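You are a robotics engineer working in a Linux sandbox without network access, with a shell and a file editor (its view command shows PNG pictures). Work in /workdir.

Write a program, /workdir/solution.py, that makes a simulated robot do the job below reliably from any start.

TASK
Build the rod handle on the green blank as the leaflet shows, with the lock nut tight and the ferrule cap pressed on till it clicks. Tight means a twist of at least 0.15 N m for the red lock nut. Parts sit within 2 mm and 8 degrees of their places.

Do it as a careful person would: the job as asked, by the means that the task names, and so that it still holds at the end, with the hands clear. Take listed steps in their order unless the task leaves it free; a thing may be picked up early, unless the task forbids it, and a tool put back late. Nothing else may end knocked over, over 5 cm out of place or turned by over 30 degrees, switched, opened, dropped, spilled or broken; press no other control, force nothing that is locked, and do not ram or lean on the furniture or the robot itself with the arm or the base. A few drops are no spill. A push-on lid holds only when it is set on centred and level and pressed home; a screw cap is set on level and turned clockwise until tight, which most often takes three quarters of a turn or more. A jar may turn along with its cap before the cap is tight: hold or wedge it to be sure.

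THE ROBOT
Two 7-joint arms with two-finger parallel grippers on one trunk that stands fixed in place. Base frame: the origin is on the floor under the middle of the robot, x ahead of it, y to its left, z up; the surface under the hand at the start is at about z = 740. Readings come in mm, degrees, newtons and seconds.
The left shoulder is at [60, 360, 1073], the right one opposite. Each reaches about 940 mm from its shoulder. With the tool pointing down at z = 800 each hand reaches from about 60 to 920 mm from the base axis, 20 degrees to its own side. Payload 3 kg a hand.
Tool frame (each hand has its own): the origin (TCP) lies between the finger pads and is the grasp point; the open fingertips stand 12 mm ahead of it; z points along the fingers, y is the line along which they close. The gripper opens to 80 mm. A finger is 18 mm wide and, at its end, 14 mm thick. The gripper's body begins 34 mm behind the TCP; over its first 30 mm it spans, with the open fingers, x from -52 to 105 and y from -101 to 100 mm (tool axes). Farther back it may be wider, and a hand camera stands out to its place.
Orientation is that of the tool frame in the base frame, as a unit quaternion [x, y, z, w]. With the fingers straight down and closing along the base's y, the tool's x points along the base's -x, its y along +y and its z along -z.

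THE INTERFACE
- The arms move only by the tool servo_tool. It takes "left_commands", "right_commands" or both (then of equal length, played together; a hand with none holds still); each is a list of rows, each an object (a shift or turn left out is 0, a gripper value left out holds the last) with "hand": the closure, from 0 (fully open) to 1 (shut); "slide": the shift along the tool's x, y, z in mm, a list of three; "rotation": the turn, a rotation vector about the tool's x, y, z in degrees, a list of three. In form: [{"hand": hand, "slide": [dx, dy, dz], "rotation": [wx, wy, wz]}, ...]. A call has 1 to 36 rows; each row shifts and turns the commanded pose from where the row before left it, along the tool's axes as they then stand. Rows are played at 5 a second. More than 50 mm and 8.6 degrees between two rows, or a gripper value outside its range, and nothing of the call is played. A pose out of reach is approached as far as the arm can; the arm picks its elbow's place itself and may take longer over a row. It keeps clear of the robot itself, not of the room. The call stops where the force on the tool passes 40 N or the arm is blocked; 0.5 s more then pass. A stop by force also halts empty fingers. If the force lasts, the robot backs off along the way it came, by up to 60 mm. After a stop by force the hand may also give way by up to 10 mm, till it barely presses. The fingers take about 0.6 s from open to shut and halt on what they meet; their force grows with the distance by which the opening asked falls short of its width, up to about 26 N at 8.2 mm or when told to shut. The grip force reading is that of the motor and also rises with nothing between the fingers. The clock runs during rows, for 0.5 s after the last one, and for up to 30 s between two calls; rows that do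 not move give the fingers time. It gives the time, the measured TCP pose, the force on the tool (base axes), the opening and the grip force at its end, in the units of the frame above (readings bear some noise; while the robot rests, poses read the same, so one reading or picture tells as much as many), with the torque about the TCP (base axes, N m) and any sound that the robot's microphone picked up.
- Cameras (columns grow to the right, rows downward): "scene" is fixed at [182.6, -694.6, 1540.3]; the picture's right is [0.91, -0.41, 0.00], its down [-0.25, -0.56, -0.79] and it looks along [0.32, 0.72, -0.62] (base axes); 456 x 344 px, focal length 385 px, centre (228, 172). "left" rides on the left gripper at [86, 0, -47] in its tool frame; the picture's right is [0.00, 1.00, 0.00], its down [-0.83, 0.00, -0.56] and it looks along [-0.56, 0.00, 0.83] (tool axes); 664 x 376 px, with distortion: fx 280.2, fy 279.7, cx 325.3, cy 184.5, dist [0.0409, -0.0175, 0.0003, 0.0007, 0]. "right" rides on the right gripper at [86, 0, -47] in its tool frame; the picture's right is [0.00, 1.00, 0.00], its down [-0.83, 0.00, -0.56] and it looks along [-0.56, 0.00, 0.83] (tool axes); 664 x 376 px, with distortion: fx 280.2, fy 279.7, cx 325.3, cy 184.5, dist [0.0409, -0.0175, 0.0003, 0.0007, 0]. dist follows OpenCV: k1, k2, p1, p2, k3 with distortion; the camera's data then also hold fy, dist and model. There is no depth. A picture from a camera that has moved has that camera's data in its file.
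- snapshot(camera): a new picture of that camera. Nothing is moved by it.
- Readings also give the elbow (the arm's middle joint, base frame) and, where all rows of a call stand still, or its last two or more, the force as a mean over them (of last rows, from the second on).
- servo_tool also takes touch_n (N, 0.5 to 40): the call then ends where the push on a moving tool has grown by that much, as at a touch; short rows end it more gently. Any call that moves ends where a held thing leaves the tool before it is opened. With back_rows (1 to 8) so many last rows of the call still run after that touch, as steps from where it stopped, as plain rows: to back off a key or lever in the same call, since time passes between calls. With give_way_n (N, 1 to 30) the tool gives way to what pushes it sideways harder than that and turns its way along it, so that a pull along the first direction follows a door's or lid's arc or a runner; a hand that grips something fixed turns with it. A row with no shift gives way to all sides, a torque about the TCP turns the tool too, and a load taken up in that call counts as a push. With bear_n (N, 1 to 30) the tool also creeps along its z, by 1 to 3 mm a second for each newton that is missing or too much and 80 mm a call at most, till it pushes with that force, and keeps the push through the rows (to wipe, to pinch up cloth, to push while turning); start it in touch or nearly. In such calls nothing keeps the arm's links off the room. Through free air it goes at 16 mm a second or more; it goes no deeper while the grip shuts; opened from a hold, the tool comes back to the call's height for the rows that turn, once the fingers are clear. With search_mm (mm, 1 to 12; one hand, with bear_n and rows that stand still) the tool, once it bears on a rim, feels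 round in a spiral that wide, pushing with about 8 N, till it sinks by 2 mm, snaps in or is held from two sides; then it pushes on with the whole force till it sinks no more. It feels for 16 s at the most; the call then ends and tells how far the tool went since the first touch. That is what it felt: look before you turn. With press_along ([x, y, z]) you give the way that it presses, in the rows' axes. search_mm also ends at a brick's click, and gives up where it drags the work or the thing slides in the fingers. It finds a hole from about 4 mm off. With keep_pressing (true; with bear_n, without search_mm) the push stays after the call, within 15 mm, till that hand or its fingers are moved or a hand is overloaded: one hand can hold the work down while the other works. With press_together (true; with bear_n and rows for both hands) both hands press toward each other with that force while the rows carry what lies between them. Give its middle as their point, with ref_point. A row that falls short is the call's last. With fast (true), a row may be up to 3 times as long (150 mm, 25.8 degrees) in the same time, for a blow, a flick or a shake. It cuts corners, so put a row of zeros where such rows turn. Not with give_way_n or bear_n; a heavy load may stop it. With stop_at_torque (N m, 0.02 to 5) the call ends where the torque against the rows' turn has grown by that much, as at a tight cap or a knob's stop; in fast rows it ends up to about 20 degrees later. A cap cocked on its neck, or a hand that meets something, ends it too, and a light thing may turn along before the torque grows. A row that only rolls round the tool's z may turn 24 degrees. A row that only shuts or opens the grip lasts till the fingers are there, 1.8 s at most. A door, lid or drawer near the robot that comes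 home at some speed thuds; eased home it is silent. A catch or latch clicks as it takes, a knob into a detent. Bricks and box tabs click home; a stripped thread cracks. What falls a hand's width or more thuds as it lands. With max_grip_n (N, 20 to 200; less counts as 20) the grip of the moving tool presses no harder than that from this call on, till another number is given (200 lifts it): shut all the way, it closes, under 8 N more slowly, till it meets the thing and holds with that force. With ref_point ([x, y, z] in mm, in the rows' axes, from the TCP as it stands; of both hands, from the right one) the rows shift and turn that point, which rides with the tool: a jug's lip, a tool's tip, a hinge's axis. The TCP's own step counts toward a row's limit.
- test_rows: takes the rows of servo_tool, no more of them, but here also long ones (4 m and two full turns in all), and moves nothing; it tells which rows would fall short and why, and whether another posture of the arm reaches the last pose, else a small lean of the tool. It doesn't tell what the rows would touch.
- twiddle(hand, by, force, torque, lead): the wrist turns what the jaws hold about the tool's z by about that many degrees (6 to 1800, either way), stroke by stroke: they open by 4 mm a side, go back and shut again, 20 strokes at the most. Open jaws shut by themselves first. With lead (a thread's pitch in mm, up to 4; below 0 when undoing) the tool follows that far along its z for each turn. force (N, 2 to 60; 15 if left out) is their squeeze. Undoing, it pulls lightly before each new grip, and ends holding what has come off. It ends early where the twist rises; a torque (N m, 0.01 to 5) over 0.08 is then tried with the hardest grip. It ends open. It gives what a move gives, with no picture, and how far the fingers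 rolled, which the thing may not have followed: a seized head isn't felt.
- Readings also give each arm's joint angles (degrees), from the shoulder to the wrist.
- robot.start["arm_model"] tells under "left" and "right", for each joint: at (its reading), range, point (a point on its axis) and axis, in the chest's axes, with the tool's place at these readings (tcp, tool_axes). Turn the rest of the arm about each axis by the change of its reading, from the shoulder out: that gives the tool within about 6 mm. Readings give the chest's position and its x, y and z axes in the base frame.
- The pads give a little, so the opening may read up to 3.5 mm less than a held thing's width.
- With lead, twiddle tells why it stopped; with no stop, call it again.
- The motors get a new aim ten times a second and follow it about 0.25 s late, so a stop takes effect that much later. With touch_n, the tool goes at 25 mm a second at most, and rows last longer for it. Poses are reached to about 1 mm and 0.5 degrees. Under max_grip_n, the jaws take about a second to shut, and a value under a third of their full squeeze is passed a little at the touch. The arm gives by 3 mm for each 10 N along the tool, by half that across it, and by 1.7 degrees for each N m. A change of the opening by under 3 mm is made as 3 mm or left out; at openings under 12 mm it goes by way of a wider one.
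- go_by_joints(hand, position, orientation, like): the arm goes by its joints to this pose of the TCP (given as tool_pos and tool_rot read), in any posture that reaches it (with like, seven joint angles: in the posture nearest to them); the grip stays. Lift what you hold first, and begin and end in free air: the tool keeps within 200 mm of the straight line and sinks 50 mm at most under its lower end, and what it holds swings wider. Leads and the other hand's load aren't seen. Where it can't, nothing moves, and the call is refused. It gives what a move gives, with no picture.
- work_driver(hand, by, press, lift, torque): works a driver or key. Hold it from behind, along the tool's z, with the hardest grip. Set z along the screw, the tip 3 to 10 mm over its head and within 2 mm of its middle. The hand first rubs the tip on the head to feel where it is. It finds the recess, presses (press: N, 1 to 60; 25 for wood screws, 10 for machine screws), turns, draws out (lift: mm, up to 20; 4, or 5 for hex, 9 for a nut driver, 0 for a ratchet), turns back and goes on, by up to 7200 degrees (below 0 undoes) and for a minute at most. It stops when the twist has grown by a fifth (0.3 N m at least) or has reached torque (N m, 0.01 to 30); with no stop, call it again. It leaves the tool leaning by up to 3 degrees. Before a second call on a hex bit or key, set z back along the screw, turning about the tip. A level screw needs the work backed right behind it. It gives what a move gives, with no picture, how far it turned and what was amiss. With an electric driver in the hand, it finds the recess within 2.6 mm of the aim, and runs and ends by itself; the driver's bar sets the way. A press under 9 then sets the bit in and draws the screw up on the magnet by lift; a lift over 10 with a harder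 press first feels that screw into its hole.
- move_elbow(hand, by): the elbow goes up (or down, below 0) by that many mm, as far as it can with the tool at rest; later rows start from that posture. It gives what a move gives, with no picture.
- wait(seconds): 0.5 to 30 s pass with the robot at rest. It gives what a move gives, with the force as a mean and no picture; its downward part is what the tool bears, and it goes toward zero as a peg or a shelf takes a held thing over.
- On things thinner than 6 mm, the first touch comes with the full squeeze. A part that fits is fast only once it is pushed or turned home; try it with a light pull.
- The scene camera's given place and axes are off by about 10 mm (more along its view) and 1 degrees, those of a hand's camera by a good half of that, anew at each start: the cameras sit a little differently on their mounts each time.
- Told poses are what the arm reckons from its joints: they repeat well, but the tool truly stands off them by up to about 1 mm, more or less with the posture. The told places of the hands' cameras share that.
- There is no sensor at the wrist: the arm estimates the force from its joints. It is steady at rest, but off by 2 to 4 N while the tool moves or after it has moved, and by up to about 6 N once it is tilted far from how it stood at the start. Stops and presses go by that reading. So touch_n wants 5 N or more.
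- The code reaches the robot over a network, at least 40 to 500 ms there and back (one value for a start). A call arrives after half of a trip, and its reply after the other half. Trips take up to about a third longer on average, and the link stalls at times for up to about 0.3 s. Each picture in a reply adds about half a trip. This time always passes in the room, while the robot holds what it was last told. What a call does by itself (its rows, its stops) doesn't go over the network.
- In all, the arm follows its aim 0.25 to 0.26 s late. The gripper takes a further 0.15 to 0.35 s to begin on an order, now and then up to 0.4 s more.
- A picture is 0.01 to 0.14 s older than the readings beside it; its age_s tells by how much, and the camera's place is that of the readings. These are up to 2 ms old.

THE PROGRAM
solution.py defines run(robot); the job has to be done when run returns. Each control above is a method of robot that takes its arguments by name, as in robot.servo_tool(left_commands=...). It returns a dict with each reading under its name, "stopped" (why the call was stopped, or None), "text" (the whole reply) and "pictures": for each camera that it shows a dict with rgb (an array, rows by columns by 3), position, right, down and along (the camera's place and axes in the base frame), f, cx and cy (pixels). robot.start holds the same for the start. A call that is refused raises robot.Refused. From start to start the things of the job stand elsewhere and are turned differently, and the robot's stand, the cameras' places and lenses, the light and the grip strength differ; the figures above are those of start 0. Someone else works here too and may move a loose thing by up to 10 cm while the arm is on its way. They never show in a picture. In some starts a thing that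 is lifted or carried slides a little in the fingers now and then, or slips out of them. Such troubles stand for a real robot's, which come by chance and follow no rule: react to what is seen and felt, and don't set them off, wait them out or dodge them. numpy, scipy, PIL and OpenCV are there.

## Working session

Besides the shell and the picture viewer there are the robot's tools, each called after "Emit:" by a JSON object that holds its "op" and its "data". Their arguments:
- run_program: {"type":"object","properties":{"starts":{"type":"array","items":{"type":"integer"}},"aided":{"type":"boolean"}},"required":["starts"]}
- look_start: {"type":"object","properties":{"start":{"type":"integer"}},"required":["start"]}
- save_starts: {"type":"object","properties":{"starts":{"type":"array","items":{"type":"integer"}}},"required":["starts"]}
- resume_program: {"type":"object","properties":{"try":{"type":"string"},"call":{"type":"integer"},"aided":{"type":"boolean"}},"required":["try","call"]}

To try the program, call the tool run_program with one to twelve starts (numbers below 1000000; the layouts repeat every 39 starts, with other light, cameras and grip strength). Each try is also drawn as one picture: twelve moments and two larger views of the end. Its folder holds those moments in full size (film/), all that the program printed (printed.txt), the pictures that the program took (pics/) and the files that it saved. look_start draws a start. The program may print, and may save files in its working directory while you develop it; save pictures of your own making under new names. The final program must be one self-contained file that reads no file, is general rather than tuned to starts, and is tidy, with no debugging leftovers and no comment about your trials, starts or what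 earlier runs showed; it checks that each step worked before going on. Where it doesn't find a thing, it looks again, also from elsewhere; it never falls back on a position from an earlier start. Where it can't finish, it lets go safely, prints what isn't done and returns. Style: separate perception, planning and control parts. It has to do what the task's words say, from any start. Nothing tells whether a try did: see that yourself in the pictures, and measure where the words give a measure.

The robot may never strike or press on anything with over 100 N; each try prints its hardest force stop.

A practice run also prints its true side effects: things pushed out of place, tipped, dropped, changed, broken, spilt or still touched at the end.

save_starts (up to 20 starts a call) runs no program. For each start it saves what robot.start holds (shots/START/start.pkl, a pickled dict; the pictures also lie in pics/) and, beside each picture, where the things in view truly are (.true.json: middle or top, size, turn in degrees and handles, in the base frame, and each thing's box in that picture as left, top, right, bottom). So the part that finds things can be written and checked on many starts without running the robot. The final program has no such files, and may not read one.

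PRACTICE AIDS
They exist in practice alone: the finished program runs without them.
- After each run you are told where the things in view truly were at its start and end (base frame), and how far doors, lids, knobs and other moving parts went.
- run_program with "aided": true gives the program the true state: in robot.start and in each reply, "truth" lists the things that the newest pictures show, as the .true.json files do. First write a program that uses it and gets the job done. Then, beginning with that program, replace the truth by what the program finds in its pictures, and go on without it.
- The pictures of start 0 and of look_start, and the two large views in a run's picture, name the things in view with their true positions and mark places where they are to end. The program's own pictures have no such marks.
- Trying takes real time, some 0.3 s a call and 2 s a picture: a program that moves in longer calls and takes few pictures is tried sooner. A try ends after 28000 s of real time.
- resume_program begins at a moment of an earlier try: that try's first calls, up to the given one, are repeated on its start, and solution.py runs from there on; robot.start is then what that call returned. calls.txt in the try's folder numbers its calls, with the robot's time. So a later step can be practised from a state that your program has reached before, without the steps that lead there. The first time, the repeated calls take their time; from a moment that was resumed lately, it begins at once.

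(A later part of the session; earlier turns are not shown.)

```bash
cd /workdir; ls runs/043_start515 runs/043_start515/film; ls runs/043_start515/pics | tail -8; tail -22 runs/043_start515/calls.txt | cut -c1-200; cat src/p_fasten.py
```

```text
runs/043_start515:
calls.txt
film
film.png
pics
printed.txt
solution.py

runs/043_start515/film:
00_0s.png
01_38s.png
02_74s.png
03_106s.png
04_153s.png
05_220s.png
06_313s.png
07_434s.png
08_609s.png
09_713s.png
10_834s.png
11_973s.png
559_right.json
559_right.png
562_right.json
562_right.png
569_right.json
569_right.png
577_right.json
577_right.png
510 928.0 s servo_tool
511 929.6 s servo_tool
512 932.5 s servo_tool
513 935.1 s go_by_joints
514 939.0 s servo_tool
515 939.1 s snapshot
516 941.1 s servo_tool
517 942.8 s servo_tool
518 949.7 s servo_tool
519 952.1 s servo_tool
520 953.9 s servo_tool
521 955.0 s go_by_joints
522 957.0 s servo_tool
523 957.2 s snapshot
524 958.6 s servo_tool
525 959.8 s go_by_joints
526 961.8 s servo_tool
527 963.7 s servo_tool
528 966.3 s servo_tool
529 969.0 s servo_tool
530 970.2 s servo_tool
531 972.9 s go_by_joints
# ======================================================================================
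# Control: the lock nut and the cap
# ======================================================================================

NUT_GRIP_FORCE, FULL_GRIP = 30.0, 200.0
STIFF_TWIST, TIGHT_TWIST, GIVE_PER_TWIST = 0.06, 0.15, 1.7  # N m, and degrees for each N m
TIGHT_STROKES, MOST_TURNS = 3, 6
PRESSES = (14, 22, 30, 30)
ATTEMPTS = 3


def stroke(turner, holder, route, stops):
    """Turns the nut once along the route's arc, and gives the greatest twist at that many stops on the way.

    The twist is measured by how far the hand that holds the reel seat gives, which its camera's axes tell.
    """
    _, start, end = route.work
    turner.grip(NUT_GRIP_FORCE)
    if not fits_width(turner.width, 2 * NUT.shape.radius):
        raise Mishap("the fingers did not close on the lock nut")
    strained = []
    for share in np.linspace(0, 1, stops + 1)[1:]:
        turner.move(start.toward(end, share), angle=4.0)
        strained.append(holder.look().tool.R)
    turner.open_to(route.opening)
    relaxed = holder.look().tool.R
    if not turner.move(start, rest=1):
        raise Mishap("the hand was stopped at the lock nut")
    return max(turn_vector(relaxed @ R.T)[2] for R in strained) / GIVE_PER_TWIST


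def turn_nut(bench, hold, turns):
    """Holds the reel seat with one hand, turns the nut with the other until it stays tight, and gives the twist."""
    bench.park()
    holder = bench.enter([hold]).arm
    if not holder.feel_to(hold.work[1]):
        raise Mishap("the hand met something on its way to the reel seat")
    route = bench.enter(turns, beside=holder.chain.balls(holder.joints))
    turner = route.arm
    if not turner.feel_to(route.work[1]):
        raise Mishap("the hand met something on its way to the lock nut")
    holder.grip(FULL_GRIP)
    note("holder", holder.side, holder.width)
    if not fits_width(holder.width, 2 * SEAT.shape.radius):
        raise Mishap("the fingers did not close on the reel seat")
    twists = [0.0]
    while min(twists[-TIGHT_STROKES:]) < TIGHT_TWIST:
        if len(twists) * route.work[1].distance(route.work[2])[1] > 360 * MOST_TURNS:
            note("twists", np.round(100 * np.array(twists)))
            raise Mishap("the lock nut did not get tight")
        twists.append(stroke(turner, holder, route, stops=12 if twists[-1] > STIFF_TWIST else 1))
    note("twists", np.round(100 * np.array(twists)))
    holder.open_to(hold.opening)
    turner.park()
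    holder.leave()
    return min(twists[-TIGHT_STROKES:])


def tighten_nut(bench):
    """Tightens the loose nut on the reel seat; after a mishap, from other sides."""
    room, trouble = bench.room, Mishap("the hands found no way to the lock nut")
    seat = room.built - SEAT.rise - HOOD.rise - NUT.rise
    for hold, turns in plan_nut_holds(bench.arms, room, seat + 10.5, seat + 64)[:ATTEMPTS]:
        try:
            twist = turn_nut(bench, hold, turns)
            if any(nut_is_down(view, place) for view, place in bench.inspect(room.built - NUT.rise)):
                print(f"The lock nut is down its thread and stands a twist of {twist:.2f} N m.")
                return
            raise Mishap("the lock nut is stiff but not down its thread")
        except Mishap as mishap:
            note("MISHAP", mishap)
            print(f"Tightening the lock nut: {mishap}.")
            trouble = mishap
            bench.withdraw()
    raise trouble


def press_cap(bench):
    """Presses on the cap with shut fingertips, harder and harder, until it is heard to click."""
    room = bench.room
    routes = plan_pressing(bench.arms, room, room.tip + (CAP.shape.height - CAP_DEPTH) * UP)
    for attempt in range(ATTEMPTS):
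        with suppress(Mishap):
            route = bench.enter(routes[attempt:])
            arm = route.arm
            arm.feel_to(route.work[1].shifted(bench.feet[arm].p - room.foot.p))
            for force in PRESSES:
                arm.press_down(force, rows=10)
                note("press", force, arm.pose.p, arm.reply.get("heard"), arm.reply["stopped"])
                if bench.has_heard("snap"):
                    break
        bench.withdraw()
        if bench.has_heard("snap"):
            return
    raise Mishap("the cap did not click")
```

View /workdir/runs/043_start515/film.png

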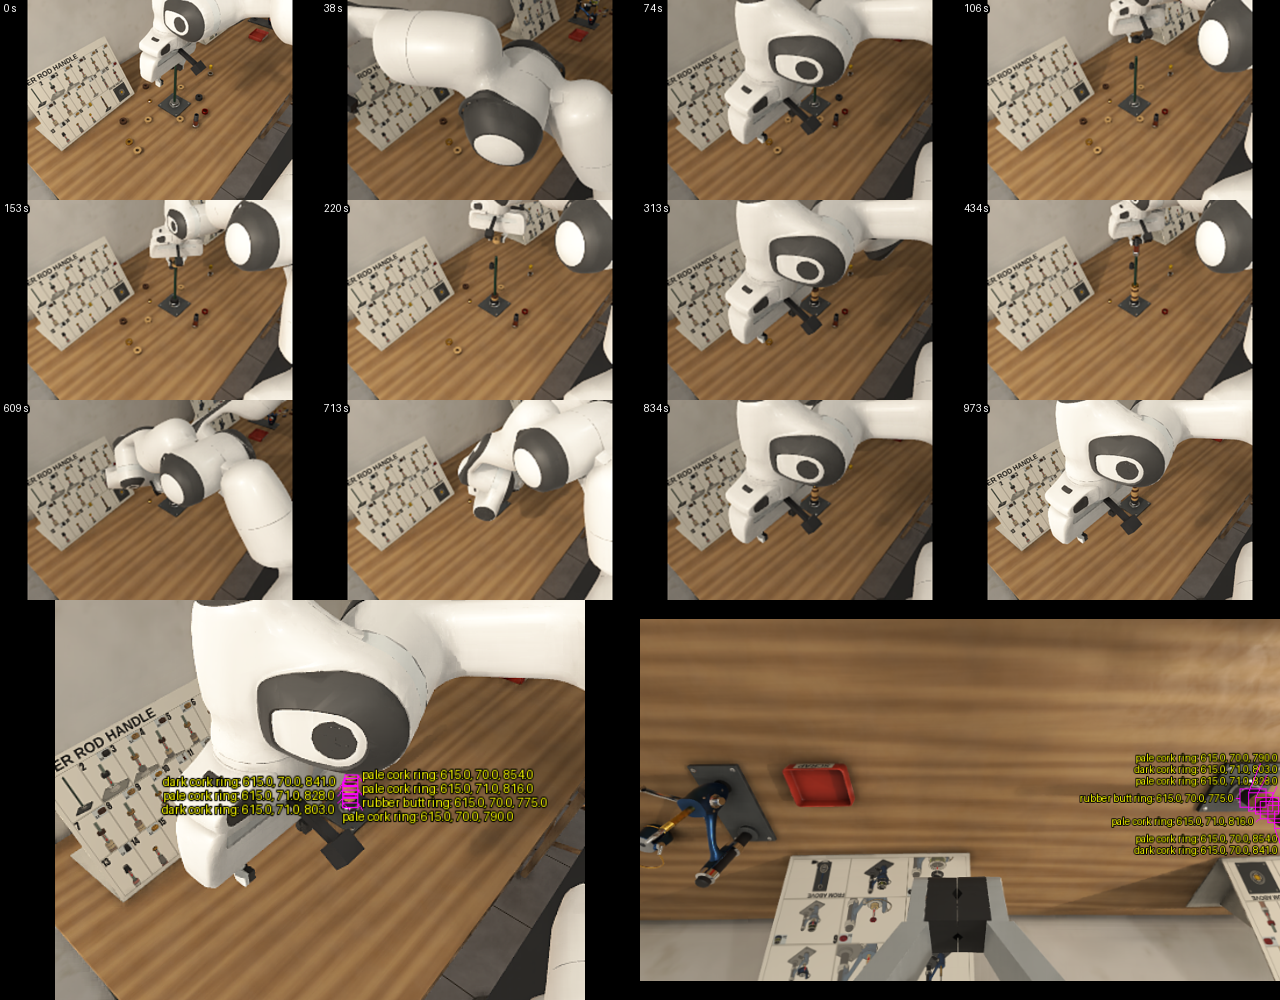

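```bash
cd /workdir && cat > solution.py <<'EOF'
def run(robot):
    robot.servo_tool(right_commands=[{"slide": [0, 30, 0]}] * 6)
    reply = robot.snapshot(camera="right")
    print([(t["name"], t["centre"], t["tilt"]) for t in reply.get("truth", []) if "cap" in t["name"]])
EOF
```

```text
(no output)
```

Emit:
{"op": "resume_program", "data": {"try": "043_start515", "call": 531, "aided": true}}

```text
start 515: the program ran to its end; ended at 975 s after 2 calls; force stops 0; side effects: none; picture: runs/044_start515/film.png
truly, at the start (base frame, mm): rubber butt ring middle [553.0, -37.0, 749.0], turned -141.0 degrees; pale cork ring middle [663.0, -39.0, 746.0], turned 151.0 degrees; dark cork ring middle [803.0, 65.0, 746.0], turned -79.0 degrees; pale cork ring middle [642.0, 220.0, 746.0], turned -92.0 degrees; pale cork ring middle [565.0, 362.0, 746.0], turned 124.0 degrees; dark cork ring middle [720.0, 294.0, 746.0], turned -24.0 degrees; pale cork ring middle [538.0, 127.0, 746.0], turned 91.0 degrees; gold trim ring middle [623.0, 352.0, 744.0], turned 96.0 degrees; reel seat middle [469.0, 111.0, 777.0], turned -129.0 degrees; sliding hood middle [611.0, -223.0, 747.0], turned -121.0 degrees; tapered fore grip middle [804.0, -140.0, 757.0], turned 69.0 degrees; winding check middle [719.0, 126.0, 744.0], turned -83.0 degrees; red lock nut middle [482.0, 18.0, 746.0], turned -11.0 degrees; yellow ferrule cap middle [641.0, -274.0, 749.0], turned 132.0 degrees
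truly, at the end (base frame, mm): rubber butt ring middle [615.0, 70.0, 775.0], turned -126.0 degrees; pale cork ring middle [615.0, 70.0, 854.0], turned 160.0 degrees; dark cork ring middle [615.0, 70.0, 841.0], turned -87.0 degrees; pale cork ring middle [615.0, 71.0, 816.0], turned -102.0 degrees; pale cork ring middle [615.0, 71.0, 828.0], turned 128.0 degrees; dark cork ring middle [615.0, 71.0, 803.0], turned -22.0 degrees; pale cork ring middle [615.0, 70.0, 790.0], turned 76.0 degrees; gold trim ring middle [615.0, 71.0, 864.0], turned 96.0 degrees; reel seat middle [615.0, 70.0, 905.0], turned -139.0 degrees; sliding hood middle [615.0, 70.0, 916.0], turned 164.0 degrees; tapered fore grip middle [615.0, 70.0, 959.0], turned 99.0 degrees; winding check middle [615.0, 70.0, 980.0], turned -23.0 degrees; red lock nut middle [615.0, 70.0, 929.0], turned -69.0 degrees; yellow ferrule cap middle [615.0, 70.0, 1008.0], turned -167.0 degrees
[('yellow ferrule cap', [615.0, 70.0, 1008.0], 0)]
```

```bash
cd /workdir && cp dev/solution_v4.py solution.py && cmp solution.py runs/043_start515/solution.py
```

```text
(no output)
```

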